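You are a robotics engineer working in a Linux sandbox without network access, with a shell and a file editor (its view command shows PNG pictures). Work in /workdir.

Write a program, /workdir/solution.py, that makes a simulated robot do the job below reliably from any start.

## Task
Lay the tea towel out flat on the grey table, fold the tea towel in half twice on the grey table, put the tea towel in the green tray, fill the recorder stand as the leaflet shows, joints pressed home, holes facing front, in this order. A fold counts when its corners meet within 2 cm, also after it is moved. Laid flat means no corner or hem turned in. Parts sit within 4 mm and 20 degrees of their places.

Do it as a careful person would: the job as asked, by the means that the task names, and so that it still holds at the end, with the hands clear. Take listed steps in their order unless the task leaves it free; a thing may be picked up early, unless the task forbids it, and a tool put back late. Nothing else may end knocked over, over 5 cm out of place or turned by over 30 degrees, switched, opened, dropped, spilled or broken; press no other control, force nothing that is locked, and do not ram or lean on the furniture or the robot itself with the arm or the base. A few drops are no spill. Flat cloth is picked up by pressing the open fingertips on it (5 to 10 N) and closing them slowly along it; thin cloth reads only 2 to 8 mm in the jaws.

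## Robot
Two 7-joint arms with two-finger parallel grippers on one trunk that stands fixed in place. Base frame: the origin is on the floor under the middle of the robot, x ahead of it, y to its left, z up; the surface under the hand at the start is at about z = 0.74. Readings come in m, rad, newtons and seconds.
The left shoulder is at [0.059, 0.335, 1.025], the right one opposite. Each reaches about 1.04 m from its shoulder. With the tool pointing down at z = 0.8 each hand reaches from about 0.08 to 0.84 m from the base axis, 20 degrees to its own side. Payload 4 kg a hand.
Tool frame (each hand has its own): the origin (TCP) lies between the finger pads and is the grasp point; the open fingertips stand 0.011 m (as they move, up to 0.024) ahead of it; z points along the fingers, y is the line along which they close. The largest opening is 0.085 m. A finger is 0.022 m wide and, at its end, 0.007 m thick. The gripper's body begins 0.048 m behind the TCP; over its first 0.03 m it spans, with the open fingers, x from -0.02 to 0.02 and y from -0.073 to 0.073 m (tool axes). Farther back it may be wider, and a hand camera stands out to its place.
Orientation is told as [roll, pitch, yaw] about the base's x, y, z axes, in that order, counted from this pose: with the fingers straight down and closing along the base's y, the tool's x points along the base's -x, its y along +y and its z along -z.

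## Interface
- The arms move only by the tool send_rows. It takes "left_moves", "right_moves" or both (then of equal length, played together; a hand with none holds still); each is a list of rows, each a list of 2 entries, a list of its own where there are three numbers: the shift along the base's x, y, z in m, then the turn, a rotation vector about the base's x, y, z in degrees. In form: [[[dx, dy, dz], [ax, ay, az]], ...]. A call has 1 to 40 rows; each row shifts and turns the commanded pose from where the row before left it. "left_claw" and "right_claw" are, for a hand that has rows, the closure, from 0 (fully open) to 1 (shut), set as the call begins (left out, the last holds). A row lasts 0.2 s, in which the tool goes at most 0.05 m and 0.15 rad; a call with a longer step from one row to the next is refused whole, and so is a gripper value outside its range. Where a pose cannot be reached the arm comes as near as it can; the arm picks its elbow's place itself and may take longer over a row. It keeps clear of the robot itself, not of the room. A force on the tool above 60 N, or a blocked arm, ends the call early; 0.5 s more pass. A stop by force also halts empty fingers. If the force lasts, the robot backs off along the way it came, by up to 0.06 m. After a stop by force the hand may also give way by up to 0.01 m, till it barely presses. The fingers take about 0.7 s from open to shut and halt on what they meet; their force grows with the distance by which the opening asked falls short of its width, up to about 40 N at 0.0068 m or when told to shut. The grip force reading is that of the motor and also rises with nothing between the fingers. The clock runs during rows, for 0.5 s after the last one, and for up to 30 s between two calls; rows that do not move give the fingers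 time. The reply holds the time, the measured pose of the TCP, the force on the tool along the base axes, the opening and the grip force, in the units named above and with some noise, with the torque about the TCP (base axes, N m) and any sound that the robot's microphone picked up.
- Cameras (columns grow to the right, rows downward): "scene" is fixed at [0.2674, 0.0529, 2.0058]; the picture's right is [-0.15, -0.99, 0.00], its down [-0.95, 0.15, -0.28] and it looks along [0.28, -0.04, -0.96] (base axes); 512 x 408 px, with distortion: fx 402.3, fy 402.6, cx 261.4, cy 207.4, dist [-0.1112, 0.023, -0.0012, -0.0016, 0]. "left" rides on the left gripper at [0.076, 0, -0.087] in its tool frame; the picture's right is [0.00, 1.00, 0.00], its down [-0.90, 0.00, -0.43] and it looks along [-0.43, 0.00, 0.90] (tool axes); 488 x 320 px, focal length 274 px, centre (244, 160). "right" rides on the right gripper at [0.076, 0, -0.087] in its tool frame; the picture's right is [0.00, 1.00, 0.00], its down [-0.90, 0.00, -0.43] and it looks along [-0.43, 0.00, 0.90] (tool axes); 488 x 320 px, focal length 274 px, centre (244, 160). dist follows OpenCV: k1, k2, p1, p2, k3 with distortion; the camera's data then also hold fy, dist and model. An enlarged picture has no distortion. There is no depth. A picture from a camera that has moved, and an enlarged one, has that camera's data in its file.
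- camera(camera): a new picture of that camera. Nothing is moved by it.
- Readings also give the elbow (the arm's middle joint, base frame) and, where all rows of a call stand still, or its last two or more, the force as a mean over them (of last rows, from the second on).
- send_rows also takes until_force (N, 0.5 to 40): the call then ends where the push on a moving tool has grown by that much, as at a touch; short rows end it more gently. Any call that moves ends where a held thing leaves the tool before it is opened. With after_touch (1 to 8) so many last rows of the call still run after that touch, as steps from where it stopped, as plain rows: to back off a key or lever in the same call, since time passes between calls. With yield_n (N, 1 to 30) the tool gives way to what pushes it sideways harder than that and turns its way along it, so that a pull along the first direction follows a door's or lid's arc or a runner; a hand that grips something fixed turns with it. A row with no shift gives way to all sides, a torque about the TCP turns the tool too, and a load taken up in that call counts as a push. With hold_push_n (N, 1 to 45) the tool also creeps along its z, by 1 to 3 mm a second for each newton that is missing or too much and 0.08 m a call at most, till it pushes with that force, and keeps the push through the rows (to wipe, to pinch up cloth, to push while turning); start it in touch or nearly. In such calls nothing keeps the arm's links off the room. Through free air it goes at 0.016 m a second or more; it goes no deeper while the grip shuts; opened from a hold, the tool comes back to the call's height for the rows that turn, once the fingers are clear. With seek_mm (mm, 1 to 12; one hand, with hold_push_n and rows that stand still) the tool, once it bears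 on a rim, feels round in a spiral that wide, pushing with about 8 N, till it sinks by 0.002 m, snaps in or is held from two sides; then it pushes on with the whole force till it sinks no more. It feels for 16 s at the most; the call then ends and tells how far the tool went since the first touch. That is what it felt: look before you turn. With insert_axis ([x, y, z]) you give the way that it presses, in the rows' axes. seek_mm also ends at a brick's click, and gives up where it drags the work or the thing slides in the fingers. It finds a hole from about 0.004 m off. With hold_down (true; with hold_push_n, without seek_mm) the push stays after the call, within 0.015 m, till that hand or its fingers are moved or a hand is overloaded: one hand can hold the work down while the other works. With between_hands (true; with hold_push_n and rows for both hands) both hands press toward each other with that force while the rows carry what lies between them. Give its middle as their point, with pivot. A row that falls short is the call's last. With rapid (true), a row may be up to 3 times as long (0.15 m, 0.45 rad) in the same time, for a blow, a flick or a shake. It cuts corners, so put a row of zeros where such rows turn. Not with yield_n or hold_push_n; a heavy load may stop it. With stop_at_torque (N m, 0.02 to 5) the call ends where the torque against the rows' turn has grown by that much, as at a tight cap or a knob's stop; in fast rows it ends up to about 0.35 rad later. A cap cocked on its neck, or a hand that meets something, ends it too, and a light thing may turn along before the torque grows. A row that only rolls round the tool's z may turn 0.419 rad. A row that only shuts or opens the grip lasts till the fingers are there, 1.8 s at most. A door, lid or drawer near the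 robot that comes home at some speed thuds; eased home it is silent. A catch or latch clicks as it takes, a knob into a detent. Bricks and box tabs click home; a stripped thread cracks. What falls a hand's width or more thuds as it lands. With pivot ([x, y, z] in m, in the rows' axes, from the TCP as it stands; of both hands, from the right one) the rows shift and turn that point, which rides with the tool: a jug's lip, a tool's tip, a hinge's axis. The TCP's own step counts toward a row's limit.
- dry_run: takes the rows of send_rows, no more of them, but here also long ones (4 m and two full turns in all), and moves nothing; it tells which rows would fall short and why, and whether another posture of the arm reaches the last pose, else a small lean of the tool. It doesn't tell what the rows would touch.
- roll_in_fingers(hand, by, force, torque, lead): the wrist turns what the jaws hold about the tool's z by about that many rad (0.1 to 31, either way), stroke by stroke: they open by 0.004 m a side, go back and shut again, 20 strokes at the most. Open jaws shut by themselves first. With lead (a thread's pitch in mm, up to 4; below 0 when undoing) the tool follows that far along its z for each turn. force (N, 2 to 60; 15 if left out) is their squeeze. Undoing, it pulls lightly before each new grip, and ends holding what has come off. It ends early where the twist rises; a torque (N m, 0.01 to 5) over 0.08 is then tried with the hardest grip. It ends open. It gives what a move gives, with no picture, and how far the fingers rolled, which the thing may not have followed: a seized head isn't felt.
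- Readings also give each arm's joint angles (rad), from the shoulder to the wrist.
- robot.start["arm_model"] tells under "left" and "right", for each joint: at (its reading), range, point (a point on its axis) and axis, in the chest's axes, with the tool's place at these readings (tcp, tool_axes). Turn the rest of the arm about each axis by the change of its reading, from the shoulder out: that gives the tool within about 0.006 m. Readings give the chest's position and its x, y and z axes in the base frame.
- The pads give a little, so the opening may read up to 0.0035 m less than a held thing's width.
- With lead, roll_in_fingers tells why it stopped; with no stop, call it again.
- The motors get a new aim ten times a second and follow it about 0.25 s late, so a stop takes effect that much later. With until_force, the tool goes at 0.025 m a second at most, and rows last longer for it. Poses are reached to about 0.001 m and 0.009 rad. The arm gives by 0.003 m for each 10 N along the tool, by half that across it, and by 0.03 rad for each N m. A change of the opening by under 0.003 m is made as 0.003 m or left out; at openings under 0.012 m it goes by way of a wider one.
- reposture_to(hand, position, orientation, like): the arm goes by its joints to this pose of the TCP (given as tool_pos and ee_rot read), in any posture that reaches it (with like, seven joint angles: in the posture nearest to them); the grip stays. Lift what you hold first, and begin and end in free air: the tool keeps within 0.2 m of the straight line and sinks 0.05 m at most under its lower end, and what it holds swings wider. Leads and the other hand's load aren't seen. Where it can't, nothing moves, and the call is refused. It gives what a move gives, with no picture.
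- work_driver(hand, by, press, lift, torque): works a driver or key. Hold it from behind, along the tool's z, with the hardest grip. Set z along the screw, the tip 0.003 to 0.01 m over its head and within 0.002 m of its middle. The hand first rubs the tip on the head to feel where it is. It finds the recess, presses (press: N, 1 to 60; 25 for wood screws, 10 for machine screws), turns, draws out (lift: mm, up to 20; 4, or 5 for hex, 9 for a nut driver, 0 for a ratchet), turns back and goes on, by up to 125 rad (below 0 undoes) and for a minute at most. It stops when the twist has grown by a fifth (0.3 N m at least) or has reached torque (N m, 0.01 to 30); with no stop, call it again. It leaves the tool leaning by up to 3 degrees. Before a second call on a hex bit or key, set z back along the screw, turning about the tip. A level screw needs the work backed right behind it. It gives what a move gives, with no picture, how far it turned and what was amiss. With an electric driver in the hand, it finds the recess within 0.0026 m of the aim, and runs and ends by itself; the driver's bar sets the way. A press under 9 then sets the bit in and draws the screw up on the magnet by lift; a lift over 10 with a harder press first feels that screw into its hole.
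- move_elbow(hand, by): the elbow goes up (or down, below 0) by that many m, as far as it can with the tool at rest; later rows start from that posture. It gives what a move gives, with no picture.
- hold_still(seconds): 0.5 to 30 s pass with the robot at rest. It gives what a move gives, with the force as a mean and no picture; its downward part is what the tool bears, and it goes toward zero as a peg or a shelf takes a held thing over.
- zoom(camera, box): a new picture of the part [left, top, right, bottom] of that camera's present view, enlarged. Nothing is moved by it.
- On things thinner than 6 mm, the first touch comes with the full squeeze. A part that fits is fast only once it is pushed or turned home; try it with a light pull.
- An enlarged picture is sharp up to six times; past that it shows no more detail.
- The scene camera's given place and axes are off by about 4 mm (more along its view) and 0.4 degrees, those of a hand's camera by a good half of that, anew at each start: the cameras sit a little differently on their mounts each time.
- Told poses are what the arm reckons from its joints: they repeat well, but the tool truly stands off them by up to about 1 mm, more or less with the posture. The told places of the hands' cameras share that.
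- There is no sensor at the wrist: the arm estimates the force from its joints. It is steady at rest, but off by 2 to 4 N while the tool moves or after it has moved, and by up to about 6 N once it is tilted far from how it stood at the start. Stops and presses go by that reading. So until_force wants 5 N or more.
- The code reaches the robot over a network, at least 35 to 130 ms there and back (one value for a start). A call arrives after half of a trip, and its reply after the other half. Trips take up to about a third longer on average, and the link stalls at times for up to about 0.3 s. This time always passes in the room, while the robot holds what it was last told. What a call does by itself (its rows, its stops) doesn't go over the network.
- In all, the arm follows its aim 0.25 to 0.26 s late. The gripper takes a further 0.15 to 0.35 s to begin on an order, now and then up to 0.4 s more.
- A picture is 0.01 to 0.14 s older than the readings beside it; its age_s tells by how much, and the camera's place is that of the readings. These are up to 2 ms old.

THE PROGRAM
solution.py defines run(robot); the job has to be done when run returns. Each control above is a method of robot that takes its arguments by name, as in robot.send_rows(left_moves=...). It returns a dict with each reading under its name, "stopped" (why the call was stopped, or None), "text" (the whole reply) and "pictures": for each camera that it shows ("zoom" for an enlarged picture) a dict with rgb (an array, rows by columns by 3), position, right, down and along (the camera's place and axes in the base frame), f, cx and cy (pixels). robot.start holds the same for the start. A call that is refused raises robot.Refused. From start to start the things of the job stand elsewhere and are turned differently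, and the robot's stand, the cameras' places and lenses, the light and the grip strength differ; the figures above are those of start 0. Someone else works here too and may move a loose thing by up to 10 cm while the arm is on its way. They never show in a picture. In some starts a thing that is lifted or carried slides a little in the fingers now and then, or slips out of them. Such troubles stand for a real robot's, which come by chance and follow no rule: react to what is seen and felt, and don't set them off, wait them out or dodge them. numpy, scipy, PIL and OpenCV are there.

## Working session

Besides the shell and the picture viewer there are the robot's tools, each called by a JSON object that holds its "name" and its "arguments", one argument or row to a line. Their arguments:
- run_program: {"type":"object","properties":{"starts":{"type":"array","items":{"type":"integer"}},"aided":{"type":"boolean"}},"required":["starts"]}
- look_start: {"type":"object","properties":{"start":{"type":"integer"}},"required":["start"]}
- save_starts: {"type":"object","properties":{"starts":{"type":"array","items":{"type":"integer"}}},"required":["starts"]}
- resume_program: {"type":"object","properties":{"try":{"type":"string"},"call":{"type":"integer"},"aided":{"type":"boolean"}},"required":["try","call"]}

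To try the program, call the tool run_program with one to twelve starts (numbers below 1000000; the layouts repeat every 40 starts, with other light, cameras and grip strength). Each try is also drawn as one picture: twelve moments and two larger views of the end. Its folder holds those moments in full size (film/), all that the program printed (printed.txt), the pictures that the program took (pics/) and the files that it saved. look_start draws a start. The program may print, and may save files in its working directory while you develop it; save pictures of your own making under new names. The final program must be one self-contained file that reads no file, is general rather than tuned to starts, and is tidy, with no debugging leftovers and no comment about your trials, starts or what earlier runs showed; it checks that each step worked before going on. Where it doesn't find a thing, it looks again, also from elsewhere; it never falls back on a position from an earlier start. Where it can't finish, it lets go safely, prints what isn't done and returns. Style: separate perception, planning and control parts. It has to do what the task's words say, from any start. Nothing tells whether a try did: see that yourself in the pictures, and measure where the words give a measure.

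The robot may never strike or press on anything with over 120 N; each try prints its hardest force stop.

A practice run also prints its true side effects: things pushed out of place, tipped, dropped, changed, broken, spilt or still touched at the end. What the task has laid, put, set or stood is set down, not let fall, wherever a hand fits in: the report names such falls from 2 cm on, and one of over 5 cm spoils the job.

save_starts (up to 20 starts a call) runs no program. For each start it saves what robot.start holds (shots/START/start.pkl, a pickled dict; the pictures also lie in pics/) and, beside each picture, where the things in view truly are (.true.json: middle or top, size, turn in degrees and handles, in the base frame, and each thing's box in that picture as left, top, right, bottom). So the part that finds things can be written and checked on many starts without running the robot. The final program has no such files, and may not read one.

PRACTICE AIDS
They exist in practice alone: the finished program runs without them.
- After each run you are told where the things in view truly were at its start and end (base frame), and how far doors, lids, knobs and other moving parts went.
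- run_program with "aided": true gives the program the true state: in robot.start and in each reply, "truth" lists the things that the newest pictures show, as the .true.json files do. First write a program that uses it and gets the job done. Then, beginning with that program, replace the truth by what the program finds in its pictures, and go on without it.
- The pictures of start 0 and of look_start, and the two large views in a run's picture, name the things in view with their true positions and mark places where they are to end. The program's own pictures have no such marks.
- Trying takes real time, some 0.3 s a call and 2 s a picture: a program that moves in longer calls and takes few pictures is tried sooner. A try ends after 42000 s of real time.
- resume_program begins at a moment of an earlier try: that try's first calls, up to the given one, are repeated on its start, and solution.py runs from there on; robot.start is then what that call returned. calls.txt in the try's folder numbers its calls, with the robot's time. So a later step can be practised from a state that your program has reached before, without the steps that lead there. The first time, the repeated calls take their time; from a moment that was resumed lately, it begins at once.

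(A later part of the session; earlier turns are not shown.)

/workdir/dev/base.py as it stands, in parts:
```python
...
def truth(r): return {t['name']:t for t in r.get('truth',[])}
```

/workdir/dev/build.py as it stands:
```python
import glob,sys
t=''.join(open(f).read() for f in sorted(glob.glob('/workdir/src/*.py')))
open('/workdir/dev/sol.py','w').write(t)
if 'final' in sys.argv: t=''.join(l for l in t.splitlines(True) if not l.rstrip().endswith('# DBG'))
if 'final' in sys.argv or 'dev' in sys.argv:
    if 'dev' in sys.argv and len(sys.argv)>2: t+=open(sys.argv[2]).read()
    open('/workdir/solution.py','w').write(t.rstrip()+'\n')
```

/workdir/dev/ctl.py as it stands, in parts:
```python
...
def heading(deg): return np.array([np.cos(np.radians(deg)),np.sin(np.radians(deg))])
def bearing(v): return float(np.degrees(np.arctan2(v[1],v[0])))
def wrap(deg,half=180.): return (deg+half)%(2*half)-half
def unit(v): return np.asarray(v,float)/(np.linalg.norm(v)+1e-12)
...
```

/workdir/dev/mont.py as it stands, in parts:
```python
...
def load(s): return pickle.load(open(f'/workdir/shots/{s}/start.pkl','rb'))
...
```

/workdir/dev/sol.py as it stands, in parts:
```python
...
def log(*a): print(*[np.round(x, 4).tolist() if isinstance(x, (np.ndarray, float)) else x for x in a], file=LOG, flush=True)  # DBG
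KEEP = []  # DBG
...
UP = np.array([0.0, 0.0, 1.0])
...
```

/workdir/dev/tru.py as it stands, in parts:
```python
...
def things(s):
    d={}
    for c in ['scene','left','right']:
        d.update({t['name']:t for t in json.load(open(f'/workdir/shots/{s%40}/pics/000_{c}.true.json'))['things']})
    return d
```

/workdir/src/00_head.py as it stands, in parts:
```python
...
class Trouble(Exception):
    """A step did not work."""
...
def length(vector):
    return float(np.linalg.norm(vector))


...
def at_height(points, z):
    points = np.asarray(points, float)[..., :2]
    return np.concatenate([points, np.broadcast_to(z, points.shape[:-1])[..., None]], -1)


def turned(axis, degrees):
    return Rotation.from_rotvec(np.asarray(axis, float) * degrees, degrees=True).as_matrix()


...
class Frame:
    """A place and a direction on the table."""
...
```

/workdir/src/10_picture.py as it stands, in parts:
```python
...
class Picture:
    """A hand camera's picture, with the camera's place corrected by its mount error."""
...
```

```bash
cd /workdir && cat dev/ctl.py dev/tow.py dev/t3.py dev/mo.py dev/tru.py dev/mont.py; cat solution.py
```

```text
import numpy as np, cv2, time
from scipy.spatial.transform import Rotation
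UP=np.array([0.,0.,1.]); DOWN_AXES=np.diag([-1.,1.,-1.]); STILL=[[0,0,0],[0,0,0]]
def heading(deg): return np.array([np.cos(np.radians(deg)),np.sin(np.radians(deg))])
def bearing(v): return float(np.degrees(np.arctan2(v[1],v[0])))
def wrap(deg,half=180.): return (deg+half)%(2*half)-half
def unit(v): return np.asarray(v,float)/(np.linalg.norm(v)+1e-12)
def lean_matrix(lean): return Rotation.from_rotvec([lean[1],-lean[0],0],degrees=True).as_matrix()
class Pose:
    def __init__(s,p,yaw=180.,lean=(0,0)): s.p=np.array(p,float); s.yaw=float(yaw); s.lean=np.array(lean,float)
    @property
    def R(s): return lean_matrix(s.lean)@Rotation.from_euler('z',s.yaw,degrees=True).as_matrix()@DOWN_AXES
    @staticmethod
    def of(p,R,near):
        z=R[:,2]; lean=unit(z[:2])*np.degrees(np.arccos(np.clip(-z[2],-1,1)))
        M=lean_matrix(lean).T@R@DOWN_AXES
        return Pose(p,near+wrap(bearing(M[:,0])-near),lean)
    def but(s,p=None,yaw=None,lean=None,z=None,by=(0,0,0)):
        q=Pose(s.p if p is None else p,s.yaw if yaw is None else yaw,s.lean if lean is None else lean)
        if z is not None: q.p[2]=z
        q.p=q.p+by
        return q
    def toward(s,o,t): return Pose(s.p+t*(o.p-s.p),s.yaw+t*(o.yaw-s.yaw),s.lean+t*(o.lean-s.lean))
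    def __repr__(s): return f'{np.round(s.p,4)} yaw {s.yaw:.1f} lean {np.round(s.lean,1)}'
class Arms:
    def __init__(s,robot): s.robot=robot; s.now=robot.start
    def pose(s,h):
        R=Rotation.from_euler('xyz',s.now[h+'_ee_rot']).as_matrix()@DOWN_AXES
        j7=np.degrees(s.now[h+'_joint angles'][6])
        return Pose.of(s.now[h+'_tool_pos'],R,180+(-j7 if h=='left' else j7))
    def gap(s,h): return s.now[h+'_finger_gap']
    def force(s,h): return np.array(s.now[h+'_ft_force'])
    def rows(s,paths,step,turn=8.):
        rows={h:[] for h in paths}; at={h:s.pose(h) for h in paths}
        for leg in zip(*paths.values()):
            leg=dict(zip(paths,leg))
            n=max(1,*(int(np.ceil(max(np.linalg.norm(q.p-at[h].p)/step,(abs(q.yaw-at[h].yaw)+np.linalg.norm(q.lean-at[h].lean))/turn))) for h,q in leg.items()))
            for h,q in leg.items():
                way=[at[h].toward(q,k/n) for k in range(n+1)]
                rows[h]+=[[(b.p-a.p).tolist(),Rotation.from_matrix(b.R@a.R.T).as_rotvec(degrees=True).tolist()] for a,b in zip(way,way[1:])]
                at[h]=q
        return rows
    def move(s,paths,step=0.045,claw=None,rest=0,**kw):
        paths={h:(v if isinstance(v,list) else [v]) for h,v in paths.items()}
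        rows={h:r+[STILL]*rest for h,r in s.rows(paths,step).items()}
        n=len(next(iter(rows.values())))
        for k in range(0,n,40):
            a={h+'_moves':r[k:k+40] for h,r in rows.items()}
            if claw is not None: a.update({h+'_claw':claw for h in rows})
            s.now=s.robot.send_rows(**a,**kw)
            if s.now['stopped']: break
        return s.now['stopped']
    def grip(s,hands,claw,n=1,**kw):
        a={}
        for h in hands: a[h+'_moves']=[STILL]*n; a[h+'_claw']=claw
        s.now=s.robot.send_rows(**a,**kw)
    def show(s,tag='',hands=('left','right')):
        l=s.now
        for h in hands: print(f"{tag} t{l['time_s']} {h[0]} {s.pose(h)} F{l[h+'_ft_force']} gap {l[h+'_finger_gap']} q{np.round(l[h+'_joint angles'],2).tolist()}",(l['stopped'] or '')[:60])
def truth(r): return {t['name']:t for t in r.get('truth',[])}
def tw(r):
    t=truth(r).get('tea towel')
    if t: print('   towel',t['own_corners'],t['lies_open'],t['top_z'],{k:v for k,v in t.items() if k not in('name','centre','corners','own_corners','lies_open','top_z')})
    return t
SHOULDER={'left':np.array([0.06,0.335,1.025]),'right':np.array([0.06,-0.335,1.025])}
UPPER,FORE,HAND=0.421,0.314,0.31
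def in_reach(h,q,far=0.71,bend=108.):
    z=q.R[:,2]; w=q.p-HAND*z-SHOULDER[h]; d=np.linalg.norm(w)
    if d>far or d<0.27: return False
    u=w/d; up=unit(UP-u[2]*u); a=(UPPER**2-FORE**2+d*d)/(2*d)
    fore=unit(w-(a*u+np.sqrt(max(UPPER**2-a*a,0))*up))
    return np.degrees(np.arccos(fore@z))<bend
def leaned(h,q,way=None,least=0):
    way=unit((q.p-SHOULDER[h])[:2]) if way is None else way
    for k in np.arange(least,80,1.):
        if in_reach(h,q.but(lean=way*k)): break
    return q.but(lean=way*k)
LOG=open('log.txt','a') if __import__('os').path.exists('.link') else None
def log(*a): print(*a,file=LOG,flush=True)
def _show(s,tag='',hands=('left','right')):
    l=s.now
    log(f"{tag} t{l['time_s']} "+' | '.join(f"{h[0]} {np.round(s.pose(h).p,3)} y{s.pose(h).yaw:.0f} l{np.round(s.pose(h).lean)} F{l[h+'_ft_force']} g{l[h+'_finger_gap']}" for h in hands),(l['stopped'] or '')[:40])
Arms.show=_show
def tw(r):
    t=truth(r).get('tea towel')
    if t: log('   towel',t['own_corners'],t['lies_open'],t['top_z'],{k:v for k,v in t.items() if k not in('name','centre','corners','own_corners','lies_open','top_z')} or '')
    return t
def popparam():
    import json
    f='/workdir/dev/params.json'; L=json.load(open(f)); json.dump(L[1:],open(f,'w')); log('PARAM',L[0]); return L[0]
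import pickle
CAM=np.array([0.076,0,-0.087]); TILT=25.5
def eye(at,azim,tilt,dist):
    """pose whose camera looks at `at` along azimuth azim, tilt deg off straight down"""
    q=Pose([0,0,0],180+azim,heading(azim)*(tilt+TILT))
    d=np.array([*(heading(azim)*np.sin(np.radians(tilt))),-np.cos(np.radians(tilt))])
    q.p=np.array(at)-d*dist-q.R@CAM
    return q
def snap(robot,h,store,tag,box=None):
    r=robot.zoom(camera=h,box=box) if box else robot.camera(camera=h)
    p=dict(r['pictures']['zoom' if box else h]); p['truth']=r.get('truth'); p['tag']=tag; p['hand']=h; store.append(p); return p
from ctl import *
H=('left','right')
def corner_pose(h,c,inward,inset=0.018,z=0.768,near=180):
    p=np.array(c[:2])+inset*heading(inward); yaw=near+wrap(inward-90-near,90)
    return side_lean(h,Pose([*p,z],yaw))
def side_lean(h,q):
    way=heading(q.yaw); way=way*np.sign(way@(q.p-SHOULDER[h])[:2])
    return leaned(h,q,way)
def pinch(a,qs,open_m=0.04,push=7):
    cl=1-open_m/0.0853
    a.move({h:[leaned(h,q.but(z=0.84)),q] for h,q in qs.items()},claw=cl,step=0.04); a.show('over',qs)
    a.grip(qs,cl,3,hold_push_n=push); a.show('push',qs)
    a.grip(qs,(1+cl)/2,1,hold_push_n=push)
    a.grip(qs,1.0,2,hold_push_n=push); a.show('shut',qs)
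def zipw(ways): return {h:[q[h] for q in ways] for h in ways[0]}
def look(a,robot,x=0.6,y=0.0,z=1.12):
    a.move({h:leaned(h,a.pose(h).but(z=max(0.86,a.pose(h).p[2]))) for h in H})
    a.move({'left':Pose([x,y+0.12,z],180,(25,0)),'right':Pose([x,y-0.12,z],180,(25,0))},claw=0)
    return tw(robot.camera(camera='left'))
from cam import proj
def zoom_at(robot,h,pic,P,half):
    uv=proj(pic,P)[0]; r=pic['f']*half/((np.array(P)-pic['position'])@pic['along'])
    return robot.zoom(camera=h,box=[int(max(0,uv[0]-r*1.52)),int(max(0,uv[1]-r)),int(min(488,uv[0]+r*1.52)),int(min(320,uv[1]+r))])['pictures']['zoom']
def corners(a,robot,C):
    pic=robot.camera(camera='left')['pictures']['left']
    for c in C: zoom_at(robot,'left',pic,c,0.04)
def wipe(a,h,c,inward,z,back=0.045,out=0.02):
    q=corner_pose(h,c,inward,back,z); e=corner_pose(h,c,inward,-out,z)
    a.move({h:[leaned(h,q.but(z=0.82)),q]},claw=1.0); a.show('w0',[h])
    a.move({h:e},step=0.008); a.show('w1',[h])
    a.move({h:leaned(h,e.but(z=0.82))})
def pinch2(a,qs,opens,push=7):
    def grip(f,n):
        k={}
        for h in qs: k[h+'_moves']=[STILL]*n; k[h+'_claw']=1-f*opens[h]/0.0853
        a.now=a.robot.send_rows(**k,hold_push_n=push)
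    a.move({h:[leaned(h,q.but(z=0.84)),q] for h,q in qs.items()},claw=1-max(opens.values())/0.0853,step=0.04)
    grip(1,3); a.show('push',qs); grip(.5,1); grip(0,2); a.show('shut',qs)
def unpinch(a,h,inward,opening,push=5):
    a.grip([h],1.0,3,hold_push_n=push); a.show('down',[h])
    for k in (1,2):
        a.move({h:a.pose(h).but(by=[*(-heading(inward)*opening/4),0])},claw=1-k/2*opening/0.0853,step=0.005,hold_push_n=push)
    a.show('spread',[h])
def both(x,y,w,z,yaw): return {h:leaned(h,Pose([x,y+s*w,z],yaw[h])) for h,s in (('left',1),('right',-1))}
def pair(mid,across,w,z,yaw): return {h:leaned(h,Pose([*(np.array(mid[:2])+s*w*np.array(across)),z],yaw[h])) for h,s in (('left',1),('right',-1))}
def fold_mid(a,robot,P,d,half,end,opening=.04,tag=''):
    """P: grip points by hand, d: lay direction (deg), end: where the crease middle is to end"""
    qs={h:side_lean(h,Pose([*P[h][:2],0.769],YAW[h])) for h in H}
    pinch2(a,qs,{h:opening for h in H}); robot.camera(camera='left'); robot.camera(camera='right')
    v=(a.pose('left').p-a.pose('right').p)[:2]; w=np.linalg.norm(v)/2; v=unit(v); mid=(a.pose('left').p+a.pose('right').p)[:2]/2
    D=heading(d); yaw={h:qs[h].yaw for h in H}; top=0.764+half; s0=np.array(end)-D*(half+0.03)
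    a.move(zipw([pair(mid,v,w,top+0.02,yaw),pair(s0,v,w,top+0.02,yaw)]),step=0.03,rest=2); a.show('up'); tw(robot.camera(camera='scene'))
    a.move(zipw([pair(s0,v,w,top-0.02,yaw),pair(s0+D*.04,v,w,top-0.045,yaw),pair(end-D*0.02,v,w,0.785,yaw),pair(end,v,w,0.772,yaw)]),step=0.02); a.show('laid')
    tw(robot.camera(camera='scene'))
    a.grip(H,0.6); a.move({h:leaned(h,a.pose(h).but(by=[*(D*.012),0.06])) for h in H},step=0.02)
YAW={}
import sys; sys.path.insert(0,'/workdir/dev')
from sol import *
import sol; sol.log=lambda *a: print('   ',*a,end='')
from tru import things
def draw(tw,pic,cs,T=None):
    im=pic.sample(pic.rgb,at_height(tw.grid.points,CLOTH_Z))[0].clip(0,255).astype('u1')[::-1,::-1].copy()
    px=lambda p:tuple(int(v) for v in (tw.grid.shape-1-tw.grid.cells(p))[::-1])
    for c in cs:
        col=(255,0,0) if c.hand=='left' else (0,0,255)
        cv2.line(im,px(c.tip),px(c.tip+.04*heading(c.long_hem)),col,1); cv2.circle(im,px(c.tip),3,col,-1); cv2.putText(im,f'{c.sharp:.2f}/{c.free:.2f}',px(c.tip+[.005,.03]),0,.45,col,1)
    for c in (T or []): cv2.circle(im,px(np.array(c[:2])),2,(0,255,0),-1)
    return im
if __name__=='__main__':
  ims=[]
  for s in (13,20,25,36,39,11):
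    S,T=pickle.load(open(f'/workdir/runs/023_start{s}/views.pkl','rb'))
    g={h:table_grey([Picture(p) for p in S if p['hand']==h and p['tag']=='survey']) for h in HANDS}
    V=[Picture(p,np.zeros(6),g[p['hand']]) for p in S]; t=time.time()
    tb=find_table(V[:4]); tr=find_tray(V[:4],tb); lf=find_leaflet(V[:4],tb); st=find_stand(V[:4],tb); print(round(time.time()-t,1))
    for f,n in ((tb,'grey table'),(tr,'green tray'),(lf,'leaflet'),(st,'recorder stand')):
        x=T[n]; print('   ',n,f and (np.round((f.origin-x.get('centre',x.get('top'))[:2])*1000).tolist(),round(wrap(f.angle-x['yaw']-90),1)),end='')
    print()
    tw=Towel([V[4]],T['tea towel']['centre'][:2]); ims.append(draw(tw,V[4],tw.corners(),T['tea towel']['own_corners'])[140:500,170:470])
  cv2.imwrite('/workdir/view/a.png',np.hstack(ims)[:,:,::-1])
import cv2,sys,numpy as np,glob
# usage: mo.py out cols scale files...
out,cols,sc=sys.argv[1],int(sys.argv[2]),float(sys.argv[3])
fs=[]
for a in sys.argv[4:]: fs+=sorted(glob.glob(a))
ims=[cv2.imread(f) for f in fs]
ims=[cv2.resize(i,None,fx=sc,fy=sc,interpolation=cv2.INTER_AREA if sc<1 else cv2.INTER_CUBIC) for i in ims]
H=max(i.shape[0] for i in ims);W=max(i.shape[1] for i in ims)
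rows=(len(ims)+cols-1)//cols
M=np.zeros((rows*H,cols*W,3),np.uint8)
for k,(i,f) in enumerate(zip(ims,fs)):
    cv2.putText(i,f.split('/')[-1][:-4],(3,14),0,0.45,(0,255,255),1)
    M[k//cols*H:k//cols*H+i.shape[0],k%cols*W:k%cols*W+i.shape[1]]=i
cv2.imwrite('/workdir/view/'+out+'.png',M); print(M.shape,len(ims))
import json,numpy as np
def things(s):
    d={}
    for c in ['scene','left','right']:
        d.update({t['name']:t for t in json.load(open(f'/workdir/shots/{s%40}/pics/000_{c}.true.json'))['things']})
    return d
import pickle,numpy as np,cv2,sys
def load(s): return pickle.load(open(f'/workdir/shots/{s}/start.pkl','rb'))
if __name__=='__main__':
  for b in range(0,40,12):
    ims=[]
    for s in range(b,b+12):
        if s<40:
            im=load(s)['pictures']['scene']['rgb'].copy()
            cv2.putText(im,str(s),(5,25),0,0.8,(255,0,0),2)
        else: im=np.zeros_like(ims[0])
        ims.append(im)
    M=np.vstack([np.hstack(ims[i:i+4]) for i in range(0,12,4)])
    cv2.imwrite(f'/workdir/view/m{b}.png',M[:,:,::-1])
import sys,os
sys.path.insert(0,'/workdir/dev')
from tow import *
def two(mid,phi,w,z,lean=8):
    v=heading(phi)
    return {h:Pose([*(np.array(mid)+s*w*v),z],180+phi,-s*v*lean) for h,s in (('left',1),('right',-1))}
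def run(robot):
    a=Arms(robot); a.grip(H,0); h='left'
    c=np.array([0.511,0.265]); u=heading(-45)
    if popparam():
        q=Pose([*(c+u*0.012),0.80],225)
        a.move({h:q,'right':Pose([0.45,-0.1,0.9],180)},claw=1.0); a.move({h:q.but(p=[*(c+u*0.002),0.769])},step=0.01)
        a.grip([h],1,4,hold_push_n=10); a.move({h:a.pose(h).but(z=0.86)},step=0.02)
    a.move({'left':Pose([0.69,0.2,0.86],180),'right':Pose([0.48,0.0,0.86],180)})
    m=[0.605,0.113]
    pinch2(a,two(m,0,0.07,0.769),{h:.04 for h in H})
    a.move(zipw([two(m,0,.07,0.95)]+[two([0.605-0.22*k/4,0.113],22.5*k,.07,0.95) for k in range(1,5)]),step=0.03,rest=3); a.show('hang'); tw(robot.camera(camera='scene'))
    P=lambda x,z:two([x,0.113],90,.07,z)
    a.move(zipw([P(0.385,0.86),P(0.44,0.85)]),step=0.02,rest=2); a.show('edge'); tw(robot.camera(camera='scene'))
    a.move(zipw([P(0.51,0.81),P(0.58,0.78),P(0.6,0.775)]),step=0.02); a.show('laid'); tw(robot.camera(camera='scene'))
    a.grip(H,0.6); a.move({h:a.pose(h).but(by=[0.012,0,0.06]) for h in H},step=0.02)
    a.move({'left':Pose([0.55,0.2,0.92],180,(25,0)),'right':Pose([0.45,-0.15,0.9],270)},claw=0)
    a.move({'left':Pose([0.47,0.113,0.92],180,(25,0))})
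    tw(robot.camera(camera='left'))
```

```bash
cd /workdir && ls start0/pics pics view shots/0 shots/0/pics runs/023_start13 runs/013_start1 && python dev/mo.py a 3 1 'start0/pics/*.png' && python - <<'E'
import sys; sys.path.insert(0,'dev')
from tru import things
for k,v in things(0).items(): print(v)
E
```

```text
pics:

runs/013_start1:
calls.txt
film.png
log.txt
printed.txt
solution.py

runs/023_start13:
calls.txt
film.png
log.txt
printed.txt
solution.py
views.pkl

shots/0:
pics
start.pkl

shots/0/pics:
000_left.json
000_left.png
000_left.true.json
000_right.json
000_right.png
000_right.true.json
000_scene.json
000_scene.png
000_scene.true.json

start0/pics:
000_left.json
000_left.png
000_right.json
000_right.png
000_scene.json
000_scene.png

view:
a.png
m0.png
m12.png
m24.png
m36.png
(408, 1536, 3) 3
{'name': 'tea towel', 'centre': [0.624, 0.008, 0.757], 'corners': [[0.776, -0.079, 0.746], [0.684, 0.125, 0.749], [0.493, 0.041, 0.741], [0.499, -0.025, 0.747]], 'top_z': 0.795, 'own_corners': [[0.493, 0.041, 0.741], [0.591, 0.01, 0.741], [0.776, -0.079, 0.746], [0.651, 0.113, 0.741]], 'lies_open': 0.32, 'box': [389, 114, 488, 252]}
{'name': 'grey table', 'top': [0.702, 0.022, 0.74], 'size': [1.18, 0.62], 'yaw': -94.0}
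{'name': 'recorder stand', 'centre': [0.555, -0.112, 0.765], 'size': [0.07, 0.27, 0.05], 'yaw': -98.0, 'tilt': 0, 'foot_top_z': [0.74, 0.79], 'box': [320, 56, 430, 230]}
{'name': 'cleaning rod', 'centre': [0.699, -0.286, 0.855], 'size': [0.013, 0.013, 0.21], 'yaw': -95.0, 'tilt': 4, 'foot_top_z': [0.749, 0.96], 'box': [248, 298, 254, 320]}
{'name': 'cream foot joint', 'centre': [0.51, -0.208, 0.781], 'size': [0.031, 0.031, 0.062], 'yaw': -95.0, 'tilt': 0, 'foot_top_z': [0.75, 0.812], 'box': [294, 116, 327, 155]}
{'name': 'red foot joint', 'centre': [0.44, -0.27, 0.781], 'size': [0.031, 0.031, 0.062], 'yaw': -95.0, 'tilt': 0, 'foot_top_z': [0.75, 0.812], 'box': [250, 63, 278, 97]}
{'name': 'blue foot joint', 'centre': [0.446, -0.202, 0.781], 'size': [0.031, 0.031, 0.062], 'yaw': -95.0, 'tilt': 0, 'foot_top_z': [0.75, 0.812], 'box': [302, 68, 340, 103]}
{'name': 'cream middle joint', 'centre': [0.568, -0.281, 0.835], 'size': [0.024, 0.024, 0.171], 'yaw': -95.0, 'tilt': 0, 'foot_top_z': [0.75, 0.921], 'box': [243, 160, 268, 252]}
{'name': 'cream head joint', 'centre': [0.637, -0.219, 0.811], 'size': [0.032, 0.032, 0.122], 'yaw': -95.0, 'tilt': 0, 'foot_top_z': [0.75, 0.872], 'box': [280, 195, 314, 266]}
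{'name': 'red middle joint', 'centre': [0.632, -0.287, 0.835], 'size': [0.024, 0.024, 0.171], 'yaw': -95.0, 'tilt': 0, 'foot_top_z': [0.75, 0.921], 'box': [238, 197, 260, 298]}
{'name': 'red head joint', 'centre': [0.574, -0.213, 0.811], 'size': [0.032, 0.032, 0.122], 'yaw': -95.0, 'tilt': 0, 'foot_top_z': [0.75, 0.872], 'box': [286, 158, 325, 224]}
{'name': 'blue middle joint', 'centre': [0.701, -0.224, 0.835], 'size': [0.024, 0.024, 0.171], 'yaw': -95.0, 'tilt': 0, 'foot_top_z': [0.75, 0.921], 'box': [279, 231, 311, 320]}
{'name': 'blue head joint', 'centre': [0.504, -0.275, 0.811], 'size': [0.032, 0.032, 0.122], 'yaw': -95.0, 'tilt': 0, 'foot_top_z': [0.75, 0.872], 'box': [245, 112, 275, 168]}
{'name': 'drying board', 'centre': [0.571, -0.247, 0.759], 'size': [0.115, 0.31, 0.038], 'yaw': -95.0, 'tilt': 0, 'foot_top_z': [0.74, 0.778], 'box': [229, 51, 336, 246]}
{'name': 'green tray', 'centre': [0.722, 0.369, 0.755], 'size': [0.225, 0.28, 0.03], 'yaw': -75.0, 'tilt': 0, 'foot_top_z': [0.74, 0.77]}
```

View /workdir/view/a.png

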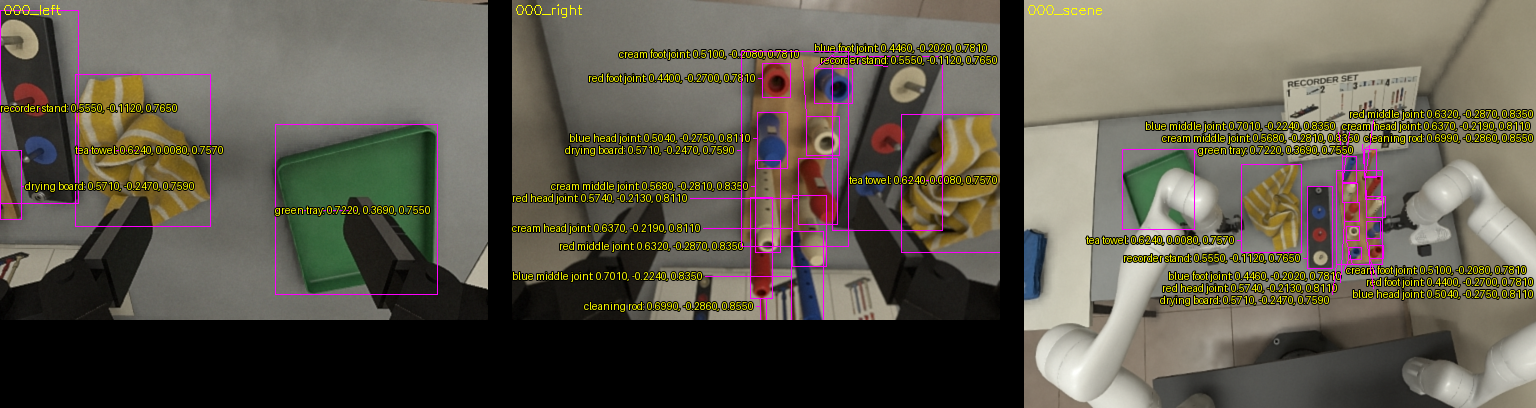

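```bash
cd /workdir && cat > src/50_reach.py <<'E'

# ============================================================================
# Planning
# ============================================================================

SHOULDER = {'left': np.array([0.06, 0.335, 1.025]), 'right': np.array([0.06, -0.335, 1.025])}
UPPER_ARM, FOREARM, WRIST_TO_TCP = 0.421, 0.314, 0.31
WIDEST = 0.0853
CAMERA_IN_TOOL = np.array([0.076, 0.0, -0.087])
CAMERA_TILT = 25.5
DOWN_AXES = np.diag([-1.0, 1.0, -1.0])


def lean_matrix(lean):
    return turned([lean[1], -lean[0], 0], 1)


class Pose:
    """A tool pose: turned by `yaw` about the vertical, then tipped so that the fingers point toward `lean`.

    The length of `lean` is the angle from straight down. At yaw 180 the camera is on the far side.
    """

    def __init__(self, p, yaw=180.0, lean=(0, 0)):
        self.p, self.yaw, self.lean = np.array(p, float), float(yaw), np.array(lean, float)
        self.axes = lean_matrix(self.lean) @ turned(UP, self.yaw) @ DOWN_AXES

    @staticmethod
    def of(p, axes, near_yaw=180.0):
        lean = unit(axes[:2, 2]) * np.degrees(np.arccos(np.clip(-axes[2, 2], -1, 1)))
        upright = lean_matrix(lean).T @ axes @ DOWN_AXES
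        return Pose(p, near_yaw + wrap(bearing(upright[:, 0]) - near_yaw), lean)

    def shifted(self, by):
        return Pose(self.p + (at_height(by, 0.0) if len(by) == 2 else by), self.yaw, self.lean)

    def at_z(self, z):
        return Pose(at_height(self.p, z), self.yaw, self.lean)

    def backed(self, by):
        return self.shifted(-by * self.axes[:, 2])

    def toward(self, other, t):
        return Pose(self.p + t * (other.p - self.p), self.yaw + t * (other.yaw - self.yaw),
                    self.lean + t * (other.lean - self.lean))

    def turn_to(self, other):
        return abs(other.yaw - self.yaw) + length(other.lean - self.lean)

    def world(self, points):
        return self.p + np.asarray(points) @ self.axes.T

    def local(self, points):
        return (np.asarray(points) - self.p) @ self.axes

    def __repr__(s): return f'<{np.round(s.p, 4).tolist()} y{s.yaw:.0f} l{length(s.lean):.0f}@{bearing(s.lean):.0f}>'  # DBG


def middle_yaw(hand, pose):
    """The yaw at which the last wrist joint is in the middle of its range."""
    return 180 + bearing(pose.backed(WRIST_TO_TCP).p - SHOULDER[hand])


def in_reach(hand, pose):
    """Whether the arm, elbow up, gets to the pose with room in its joints."""
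    wrist = pose.p - WRIST_TO_TCP * pose.axes[:, 2] - SHOULDER[hand]
    span = length(wrist)
    if not 0.31 < span < 0.71 or wrist[0] < 0.08 or abs(pose.yaw - 180 - bearing(wrist)) > 160:
        return False
    along = wrist / span
    foot = (UPPER_ARM ** 2 - FOREARM ** 2 + span ** 2) / (2 * span)
    elbow = foot * along + np.sqrt(UPPER_ARM ** 2 - foot ** 2) * unit(UP - along[2] * along)
    return unit(wrist - elbow) @ pose.axes[:, 2] > np.cos(np.radians(108))


def leaned(hand, pose, way=None, most=80):
    """The pose with the least lean (toward `way`, else away from the shoulder) that the arm reaches."""
    way = unit((pose.p - SHOULDER[hand])[:2]) if way is None else way
    options = (Pose(pose.p, pose.yaw, way * lean) for lean in range(0, most + 1, 2))
    return next((option for option in options if in_reach(hand, option)), None)


def eye(target, azimuth, tilt, distance):
    """The pose whose camera looks at the target along `azimuth`, `tilt` away from straight down."""
    pose = Pose(np.zeros(3), 180 + azimuth, heading(azimuth) * (tilt + CAMERA_TILT))
    sight = lean_matrix(heading(azimuth) * tilt) @ -UP
    return pose.shifted(np.asarray(target) - sight * distance - pose.world(CAMERA_IN_TOOL))


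def hand_balls(opening):
    """Balls (x, y, z, radius in the tool frame) that fill the fingers, the gripper, the camera and the wrist."""
    inner = opening / 2
    tip = np.sqrt(0.0571 ** 2 - (inner - 0.0051) ** 2) - 0.032
    links = [((inner + 0.0035, tip - 0.0035), (inner + 0.008, tip - 0.04), 0.011, 0.004),
             ((inner + 0.008, tip - 0.04), (inner + 0.0255, tip - 0.051), 0.0135, 0.007),
             ((inner + 0.0255, tip - 0.051), (0.062, -0.08), 0.0135, 0.007),
             ((inner + 0.008, tip - 0.046), (0.0132, -0.077), 0.0195, 0.007)]
    balls = [(x, side * y, z, radius) for start, end, half_width, radius in links for y, z in np.linspace(start, end, 5)
             for x in np.linspace(radius - half_width, half_width - radius, 3) for side in (1, -1)]
    balls += [(0, y, -0.1, 0.034) for y in (-0.012, 0.012)] + [(0, 0, z, 0.046) for z in np.arange(-0.33, -0.12, 0.025)]
    balls += [(x, y, -0.098, 0.019) for x in (0.05, 0.07, 0.09) for y in (-0.01, 0.01)]
    return np.array(balls)


def placed(balls, pose):
    return np.column_stack([pose.world(balls[:, :3]), balls[:, 3]])


def outside(*gaps):
    """Signed distance from a shape that is bounded in several directions at right angles."""
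    gaps = np.array(gaps)
    return np.linalg.norm(np.maximum(gaps, 0), axis=0) + np.minimum(gaps.max(0), 0)


@dataclass
class Block:
    """An upright box to keep clear of."""
    frame: Frame
    size: np.ndarray
    top: float

    def distance(self, points):
        return outside(*(np.abs(self.frame.local(points)) - np.asarray(self.size) / 2).T, points[:, 2] - self.top)


def clearance(balls, obstacles):
    return min((float((thing.distance(balls[:, :3]) - balls[:, 3]).min()) for thing in obstacles), default=1.0)


def room_blocks(table):
    """The walls behind and to the right of the table, and the robot's own stand."""
    return [Block(Frame(table.world([TABLE_SIZE[0] / 2 + 0.5, 0]), table.angle), (1.02, 4), 3),
            Block(Frame(table.world([0, -TABLE_SIZE[1] / 2 - 0.5]), table.angle), (4, 1.02), 3),
            Block(Frame(np.zeros(2), 0), (0.46, 0.94), 0.82)]

E
cat > src/70_arms.py <<'E'

# ============================================================================
# Control
# ============================================================================

STILL = [[0, 0, 0], [0, 0, 0]]


class Arms:
    """Moves the hands through poses and takes their pictures."""

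    def __init__(self, robot):
        self.robot, self.now = robot, robot.start
        self.mount = {hand: np.zeros(6) for hand in HANDS}
        self.grey = {hand: None for hand in HANDS}
        self.calls = 0  # DBG

    def pose(self, hand):
        axes = Rotation.from_euler('xyz', self.now[hand + '_ee_rot']).as_matrix() @ DOWN_AXES
        pose = Pose.of(self.now[hand + '_tool_pos'], axes)
        roll = np.degrees(self.now[hand + '_joint angles'][6])
        return Pose.of(pose.p, axes, middle_yaw(hand, pose) - SIDE[hand] * roll)

    def gap(self, hand):
        return self.now[hand + '_finger_gap']

    def force(self, hand):
        return np.array(self.now[hand + '_ft_force'])

    def rows(self, legs, step):
        """Rows that take the hands together through legs, each a dict of poses by hand."""
        at = {hand: self.pose(hand) for hand in legs[0]}
        rows = {hand: [] for hand in at}
        for leg in legs:
            count = int(max(max(length(leg[h].p - at[h].p) / step, at[h].turn_to(leg[h]) / 8) for h in at)) + 1
            for hand in at:
                way = [at[hand].toward(leg[hand], t) for t in np.linspace(0, 1, count + 1)]
                rows[hand] += [[(b.p - a.p).tolist(), Rotation.from_matrix(b.axes @ a.axes.T).as_rotvec(True).tolist()]
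                               for a, b in zip(way, way[1:])]
            at = leg
        return rows

    def send(self, rows, opening=None, **options):
        for first in range(0, len(next(iter(rows.values()))), 40):
            moves = {hand + '_moves': own[first:first + 40] for hand, own in rows.items()}
            claws = {hand + '_claw': float(np.clip(1 - opening / WIDEST, 0, 1)) for hand in rows if opening is not None}
            self.now = self.robot.send_rows(**moves, **claws, **options)
            self.calls += 1  # DBG
            log(f"   #{self.calls} t{self.now['time_s']:.0f}", *[f"{h[0]}{self.pose(h)} F{self.now[h + '_ft_force']} g{self.gap(h)}" for h in rows], options or '', (self.now['stopped'] or '')[:90])  # DBG
            if self.now['stopped']:
                break
        return self.now['stopped']

    def move(self, *legs, step=0.045, rest=0, **options):
        """Moves through the legs; returns why the move was stopped, if it was."""
        return self.send({hand: rows + [STILL] * rest for hand, rows in self.rows(legs, step).items()}, **options)

    def arrived(self, leg, within=0.006):
        return all(length(self.pose(hand).p - pose.p) < within and self.pose(hand).turn_to(pose) < 4
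                   for hand, pose in leg.items())

    def go(self, *legs, **options):
        """A move that has to arrive."""
        stopped = self.move(*legs, **options)
        if stopped or not self.arrived(legs[-1]):
            log('SHORT', legs[-1], self.now['text'][-400:])  # DBG
            raise Trouble(f'a move ended early: {stopped or "out of reach"}')

    def stay(self, hands, rows=1, **options):
        return self.send({hand: [STILL] * rows for hand in hands}, **options)

    def picture(self, hand, box=None):
        reply = self.robot.camera(camera=hand) if box is None else self.robot.zoom(camera=hand, box=box)
        data = reply['pictures'][hand if box is None else 'zoom']
        self.calls += 1; self.truth = {t['name']: t for t in reply.get('truth') or []}  # DBG
        KEEP.append(dict(data, hand=hand, call=self.calls, truth=self.truth, mount=self.mount[hand], grey=self.grey[hand], poses={h: (self.pose(h).p, self.pose(h).yaw, self.pose(h).lean, self.gap(h)) for h in HANDS}))  # DBG
        return Picture(data, self.mount[hand], self.grey[hand])

E
sed -i 's/as_rotvec(True)/as_rotvec(degrees=True)/' src/70_arms.py
python - <<'E'
import sys; sys.path.insert(0,'/workdir/dev')
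from tru import things
import numpy as np
for s in range(40):
    T=things(s); f=lambda n:(np.round(T[n].get('centre',T[n].get('top'))[:2],2).tolist(),int(T[n].get('yaw',-90)+90)) if n in T else None
    print(s,'tab',f('grey table'),'tray',f('green tray'),'tow',f('tea towel')[0],'st',f('recorder stand'),'bd',f('drying board'),'lf',f('leaflet'))
E
cat runs/023_start13/solution.py; head -5 runs/023_start13/calls.txt
```

```text
0 tab ([0.7, 0.02], -4) tray ([0.72, 0.37], 15) tow [0.62, 0.01] st ([0.56, -0.11], -8) bd ([0.57, -0.25], -5) lf None
1 tab ([0.72, -0.02], 2) tray ([0.66, 0.32], -1) tow [0.64, -0.03] st ([0.62, -0.26], 3) bd ([0.64, -0.4], 9) lf None
2 tab ([0.64, -0.04], -3) tray ([0.5, 0.26], 1) tow [0.61, 0.02] st ([0.48, -0.26], -12) bd ([0.49, -0.46], 7) lf None
3 tab ([0.6, 0.0], -5) tray None tow [0.56, -0.02] st ([0.45, -0.16], 14) bd ([0.49, -0.36], 1) lf ([0.78, -0.38], -8)
4 tab ([0.62, 0.09], 1) tray ([0.47, 0.43], 3) tow [0.59, 0.08] st ([0.53, -0.14], 19) bd ([0.49, -0.32], -1) lf ([0.8, -0.21], 3)
5 tab ([0.74, -0.06], 0) tray None tow [0.76, -0.06] st ([0.63, -0.21], 19) bd ([0.62, -0.45], -5) lf ([0.94, -0.38], -4)
6 tab ([0.57, 0.1], 5) tray None tow [0.52, 0.15] st ([0.43, -0.11], 8) bd ([0.52, -0.33], 4) lf ([0.82, -0.22], 5)
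7 tab ([0.71, -0.07], -4) tray None tow [0.61, -0.0] st ([0.64, -0.21], -16) bd ([0.58, -0.42], 8) lf ([0.89, -0.43], -5)
8 tab ([0.7, 0.04], -6) tray ([0.62, 0.4], 7) tow [0.69, 0.08] st ([0.57, -0.12], -17) bd ([0.55, -0.36], -5) lf None
9 tab ([0.59, 0.04], -4) tray None tow [0.54, 0.1] st ([0.49, -0.13], 7) bd ([0.47, -0.38], -1) lf ([0.76, -0.33], 0)
10 tab ([0.69, -0.04], 3) tray ([0.61, 0.31], 19) tow [0.68, -0.06] st ([0.64, -0.24], -3) bd ([0.58, -0.43], 8) lf None
11 tab ([0.64, 0.08], 1) tray ([0.58, 0.42], 4) tow [0.56, 0.1] st ([0.56, -0.04], 21) bd ([0.59, -0.29], 5) lf None
12 tab ([0.65, 0.03], 3) tray ([0.52, 0.36], 18) tow [0.64, 0.03] st ([0.57, -0.19], -22) bd ([0.6, -0.37], 3) lf None
13 tab ([0.58, -0.05], -5) tray None tow [0.54, -0.07] st ([0.46, -0.18], 13) bd ([0.46, -0.44], 11) lf ([0.76, -0.39], -4)
14 tab ([0.7, 0.0], 2) tray ([0.7, 0.33], -8) tow [0.64, -0.02] st ([0.65, -0.18], -13) bd ([0.65, -0.4], 14) lf None
15 tab ([0.62, 0.03], -7) tray None tow [0.64, 0.08] st ([0.46, -0.12], -12) bd ([0.49, -0.37], -27) lf ([0.79, -0.29], -9)
16 tab None tray None tow [0.6, 0.02] st ([0.56, -0.21], 26) bd ([0.58, -0.44], -10) lf ([0.87, -0.28], 5)
17 tab ([0.75, -0.03], -7) tray None tow [0.72, -0.04] st ([0.64, -0.19], -8) bd ([0.64, -0.38], -5) lf None
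18 tab ([0.65, -0.07], -3) tray ([0.56, 0.24], 9) tow [0.63, -0.09] st ([0.59, -0.32], -4) bd ([0.51, -0.46], -2) lf None
19 tab ([0.63, -0.11], -6) tray ([0.56, 0.19], 1) tow [0.52, -0.06] st ([0.48, -0.26], 11) bd ([0.5, -0.53], -4) lf None
20 tab ([0.58, -0.02], 0) tray ([0.49, 0.3], -1) tow [0.53, 0.03] st ([0.52, -0.18], 20) bd ([0.49, -0.44], -4) lf ([0.79, -0.25], 2)
21 tab ([0.64, -0.01], -4) tray None tow [0.54, -0.02] st ([0.51, -0.22], -32) bd ([0.52, -0.41], -11) lf ([0.83, -0.38], -5)
22 tab ([0.58, 0.05], -1) tray None tow [0.58, 0.11] st ([0.47, -0.07], 17) bd ([0.43, -0.31], -4) lf ([0.77, -0.22], 5)
23 tab ([0.71, 0.04], -4) tray None tow [0.69, 0.06] st ([0.54, -0.12], -32) bd ([0.55, -0.35], -18) lf ([0.88, -0.28], 3)
24 tab ([0.63, 0.0], 4) tray ([0.51, 0.34], 10) tow [0.6, 0.03] st ([0.53, -0.13], 4) bd ([0.56, -0.42], 9) lf None
25 tab ([0.57, 0.11], 6) tray ([0.47, 0.43], 18) tow [0.57, 0.16] st ([0.54, -0.02], 29) bd ([0.49, -0.3], -6) lf ([0.82, -0.22], 6)
26 tab ([0.65, -0.03], -3) tray None tow [0.59, -0.06] st ([0.56, -0.24], 24) bd ([0.49, -0.43], -7) lf ([0.84, -0.27], -3)
27 tab None tray None tow [0.6, 0.02] st ([0.51, -0.26], -5) bd ([0.42, -0.38], 3) lf ([0.76, -0.38], -6)
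28 tab ([0.68, 0.06], 4) tray None tow [0.57, 0.07] st ([0.53, -0.13], 9) bd ([0.58, -0.32], -10) lf ([0.91, -0.23], 0)
29 tab ([0.63, 0.05], -3) tray ([0.55, 0.41], 1) tow [0.66, 0.04] st ([0.59, -0.08], -5) bd ([0.53, -0.25], -10) lf None
30 tab ([0.76, 0.06], -4) tray None tow [0.7, 0.05] st ([0.59, -0.1], -1) bd ([0.63, -0.29], -4) lf None
31 tab ([0.63, -0.08], -1) tray None tow [0.54, -0.05] st ([0.49, -0.32], -9) bd ([0.48, -0.49], -9) lf ([0.81, -0.38], -8)
32 tab ([0.73, -0.05], -5) tray None tow [0.68, -0.0] st ([0.68, -0.21], 18) bd ([0.62, -0.4], -14) lf ([0.91, -0.43], -5)
33 tab ([0.59, 0.13], 3) tray ([0.55, 0.49], 19) tow [0.57, 0.18] st ([0.46, -0.06], 28) bd ([0.49, -0.28], 17) lf None
34 tab ([0.69, 0.04], 2) tray ([0.7, 0.41], -21) tow [0.6, 0.03] st ([0.64, -0.15], 1) bd ([0.61, -0.29], 9) lf None
35 tab ([0.72, -0.12], -4) tray None tow [0.62, -0.06] st ([0.58, -0.27], -16) bd ([0.62, -0.47], -28) lf ([0.9, -0.5], -4)
36 tab ([0.59, 0.04], 3) tray ([0.47, 0.34], -6) tow [0.49, 0.07] st ([0.47, -0.14], -27) bd ([0.54, -0.4], -8) lf None
37 tab ([0.75, 0.06], -3) tray None tow [0.71, 0.08] st ([0.6, -0.07], 10) bd ([0.63, -0.35], 17) lf None
38 tab ([0.68, 0.06], 4) tray None tow [0.61, 0.12] st ([0.59, -0.15], 0) bd ([0.57, -0.33], 6) lf ([0.88, -0.26], -6)
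39 tab ([0.66, 0.06], 3) tray ([0.6, 0.36], -10) tow [0.64, 0.07] st ([0.57, -0.14], 28) bd ([0.61, -0.34], 1) lf None
import sys,os
sys.path.insert(0,'/workdir/dev')
from tow import *
def run(robot):
    a=Arms(robot); S=[]; T=truth(robot.start)
    def go(**k):
        a.move(k,claw=0)
        for h,q in k.items():
            e=np.linalg.norm(a.pose(h).p-q.p)
            if e>0.004: log('short',h,q,a.pose(h),a.now['text'][-10:])
    def snp(h,tag,box=None):
        p=snap(robot,h,S,tag,box); T.update({t['name']:t for t in p['truth'] or []})
    go(left=Pose([0.42,0.28,1.15],90,(10,0)),right=Pose([0.42,-0.25,1.15],270,(10,0)))
    for x in (0.42,0.62):
        go(left=eye([x+.03,0.3,0.74],0,0,0.5),right=eye([x+.03,-0.25,0.74],0,0,0.5))
        snp('left','survey'); snp('right','survey')
    c=np.array(T['tea towel']['centre'])
    go(left=eye([c[0]+.02,c[1],0.74],0,0,0.45),right=eye([0.5,-0.42,0.74],0,0,0.5))
    snp('left','towel'); snp('left','towel',[122,60,366,220])
    go(left=eye([0.5,0.4,0.74],0,0,0.5))
    b=np.array(T['drying board']['centre']); s=np.array(T['recorder stand']['centre'])
    b[2]=0.8
    for az,t,d in ((0,0,0.42),(0,35,0.4),(-25,35,0.4),(-70,30,0.4)):
        go(right=eye(b,az,t,d)); snp('right','board'); snp('right','board',[102,50,386,236])
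    for az,t,d in ((0,0,0.42),(0,35,0.4)):
        go(right=eye(s,az,t,d)); snp('right','stand'); snp('right','stand',[102,50,386,236])
    pickle.dump((S,T),open('views.pkl','wb'))
1 7.8 s send_rows
2 11.2 s send_rows
3 11.4 s camera
4 11.5 s camera
5 13.9 s send_rows
```

```bash
cd /workdir && python dev/build.py && cat > dev/pk.py <<'E'
import pickle,sys,cv2,numpy as np
def mont(ims,cols,out='a',sc=1,labels=None):
    ims=[np.ascontiguousarray(i) for i in ims]
    if sc!=1: ims=[cv2.resize(i,None,fx=sc,fy=sc,interpolation=cv2.INTER_AREA if sc<1 else cv2.INTER_CUBIC) for i in ims]
    H=max(i.shape[0] for i in ims);W=max(i.shape[1] for i in ims); rows=(len(ims)+cols-1)//cols
    M=np.zeros((rows*H,min(cols,len(ims))*W,3),np.uint8)
    for k,i in enumerate(ims):
        i=i.copy()
        if labels is not None: cv2.putText(i,str(labels[k]),(3,14),0,0.5,(255,255,0),1)
        M[k//cols*H:k//cols*H+i.shape[0],k%cols*W:k%cols*W+i.shape[1]]=i
    cv2.imwrite(f'/workdir/view/{out}.png',M[:,:,::-1]); print(M.shape)
def views(run): return pickle.load(open(f'/workdir/runs/{run}/views.pkl','rb'))
E
python - <<'E'
import sys; sys.path.insert(0,'/workdir/dev')
from pk import *
S,T=views('023_start11')
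print([(i,p['tag']) for i,p in enumerate(S)])
mont([S[i]['rgb'] for i in (7,9,11,13,15,17)],3)
for k,v in T.items():
    if 'joint' in k or 'board' in k: print(k,v['yaw'],end='; ')
E
```

```text
[(0, 'survey'), (1, 'survey'), (2, 'survey'), (3, 'survey'), (4, 'towel'), (5, 'towel'), (6, 'board'), (7, 'board'), (8, 'board'), (9, 'board'), (10, 'board'), (11, 'board'), (12, 'board'), (13, 'board'), (14, 'stand'), (15, 'stand'), (16, 'stand'), (17, 'stand')]
(640, 1464, 3)
cream foot joint -85.0; red foot joint -85.0; blue foot joint -85.0; cream middle joint -85.0; cream head joint 72.0; red middle joint -85.0; red head joint -85.0; blue middle joint -85.0; blue head joint -85.0; drying board -85.0; 
```

View /workdir/view/a.png

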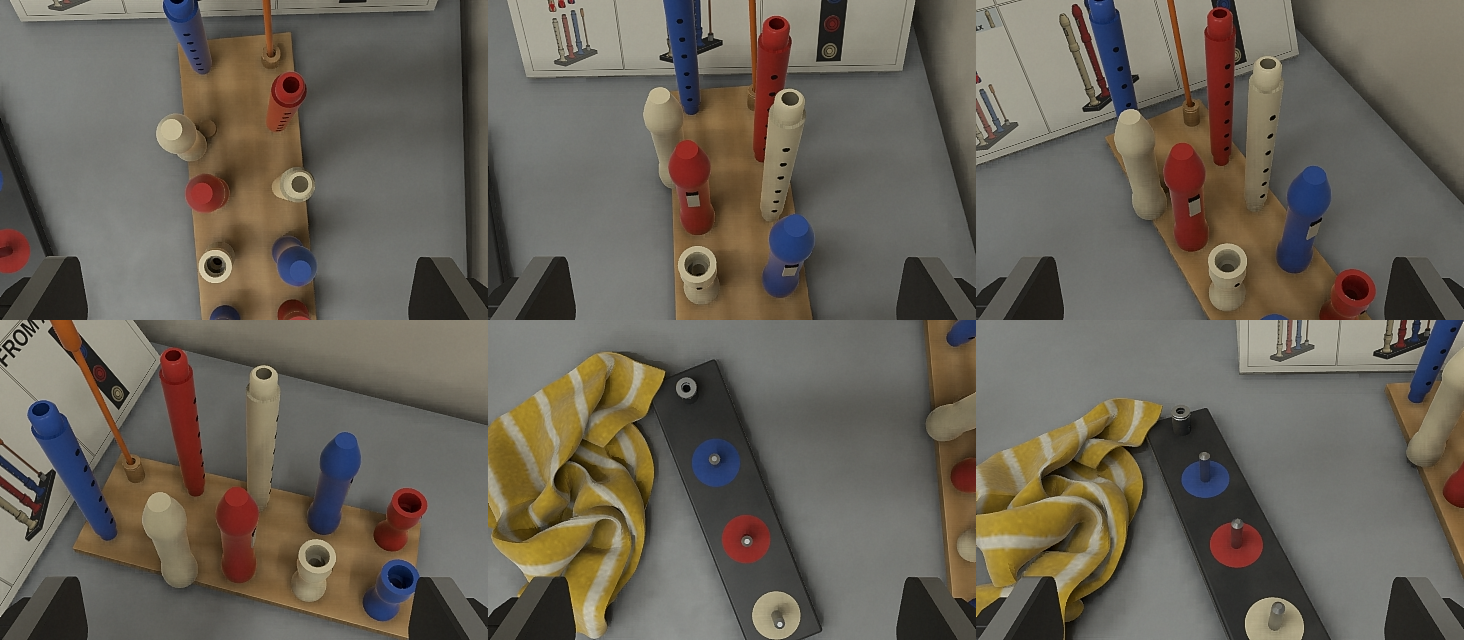

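```bash
cd /workdir && cat > dev/x1.py <<'E'

def run(robot):
    try: go(robot)
    finally: pickle.dump(KEEP,open('views.pkl','wb'))
def go(robot):
    a=Arms(robot); T={t['name']:t for t in robot.start['truth']}; R=lambda *q:[{'right':x} for x in q]
    s=T['recorder stand']; st=Frame(np.array(s['centre'][:2]),s['yaw']+90)
    show=np.array([0.5,-0.15,1.0])
    a.go({'left':Pose([0.42,0.28,1.15],90,(10,0)),'right':Pose([0.42,-0.25,1.15],270,(10,0))},{'left':eye(show,-70,70,0.3),'right':eye(at_height(st.origin,.76),0,0,.35)},opening=1)
    a.picture('right',[102,50,386,236]); a.picture('left')
    log(robot.dry_run(right_moves=[[[0.1,0,0],[0,0,0]],[[0.5,0,0],[0,0,0]]]))
    log(robot.dry_run(right_moves=[[[0.01,0,0],[0,0,0]]]))
    z=0.754
    for name,grip,lean,seat,over in (('cleaning rod',.195,30,.115,.785),('blue foot joint',.05,35,.045,.795),('blue middle joint',.14,40,.045,.822),('blue head joint',.095,55,.045,.985)):
        t=T[name]; L=t['size'][2]; b=at_height(t['centre'],t['foot_top_z'][0]); az=t['yaw']+90
        q=Pose(b+UP*grip,180+az,heading(az)*lean); log(name,t)
        hi=lambda q:leaned('right',q.at_z(1.13)) if not in_reach('right',q.at_z(1.13)) else q.at_z(1.13)
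        a.go(*R(hi(q),q.shifted(UP*.06)),opening=.05); a.move(*R(q),step=.02)
        a.stay(['right'],1,opening=0); a.move(*R(q.shifted(UP*.04)),step=.01)
        a.move(*R(hi(q),Pose(at_height(show,1.13),180,(lean,0)),Pose(show+UP*(grip-L/2),180,(lean,0))))
        a.picture('left'); a.picture('left',[244-int(L*900),160-int(L*590),244+int(L*900),160+int(L*590)]); log(a.truth.get(name)); a.picture('right')
        p=Pose(at_height(st.world([seat,0]),over+grip),180+st.angle,heading(st.angle)*lean)
        a.move(*R(Pose(at_height(show,1.13),180,(lean,0)),p.shifted(UP*.03),p),rest=2); a.picture('right'); log(a.truth.get(name))
        a.move(*R(p.shifted(-UP*.05)),step=.005,until_force=8); a.picture('right'); log(a.truth.get(name),a.now['text'][:300])
        a.stay(['right'],10,hold_push_n=40 if 'middle' in name or 'head' in name else 10,seek_mm=4,insert_axis=[0,0,-1]); log(a.now['text']); log([k for k in a.now if 'left' not in k and 'right' not in k])
        a.picture('right'); log(a.truth.get(name))
        a.stay(['right'],1,opening=.05); a.move(*R(a.pose('right').backed(.06))); a.move(*R(hi(a.pose('right')))); a.picture('right'); log(a.truth.get(name),a.truth.get('recorder stand'))
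E
python dev/build.py dev dev/x1.py
```

```text
(no output)
```

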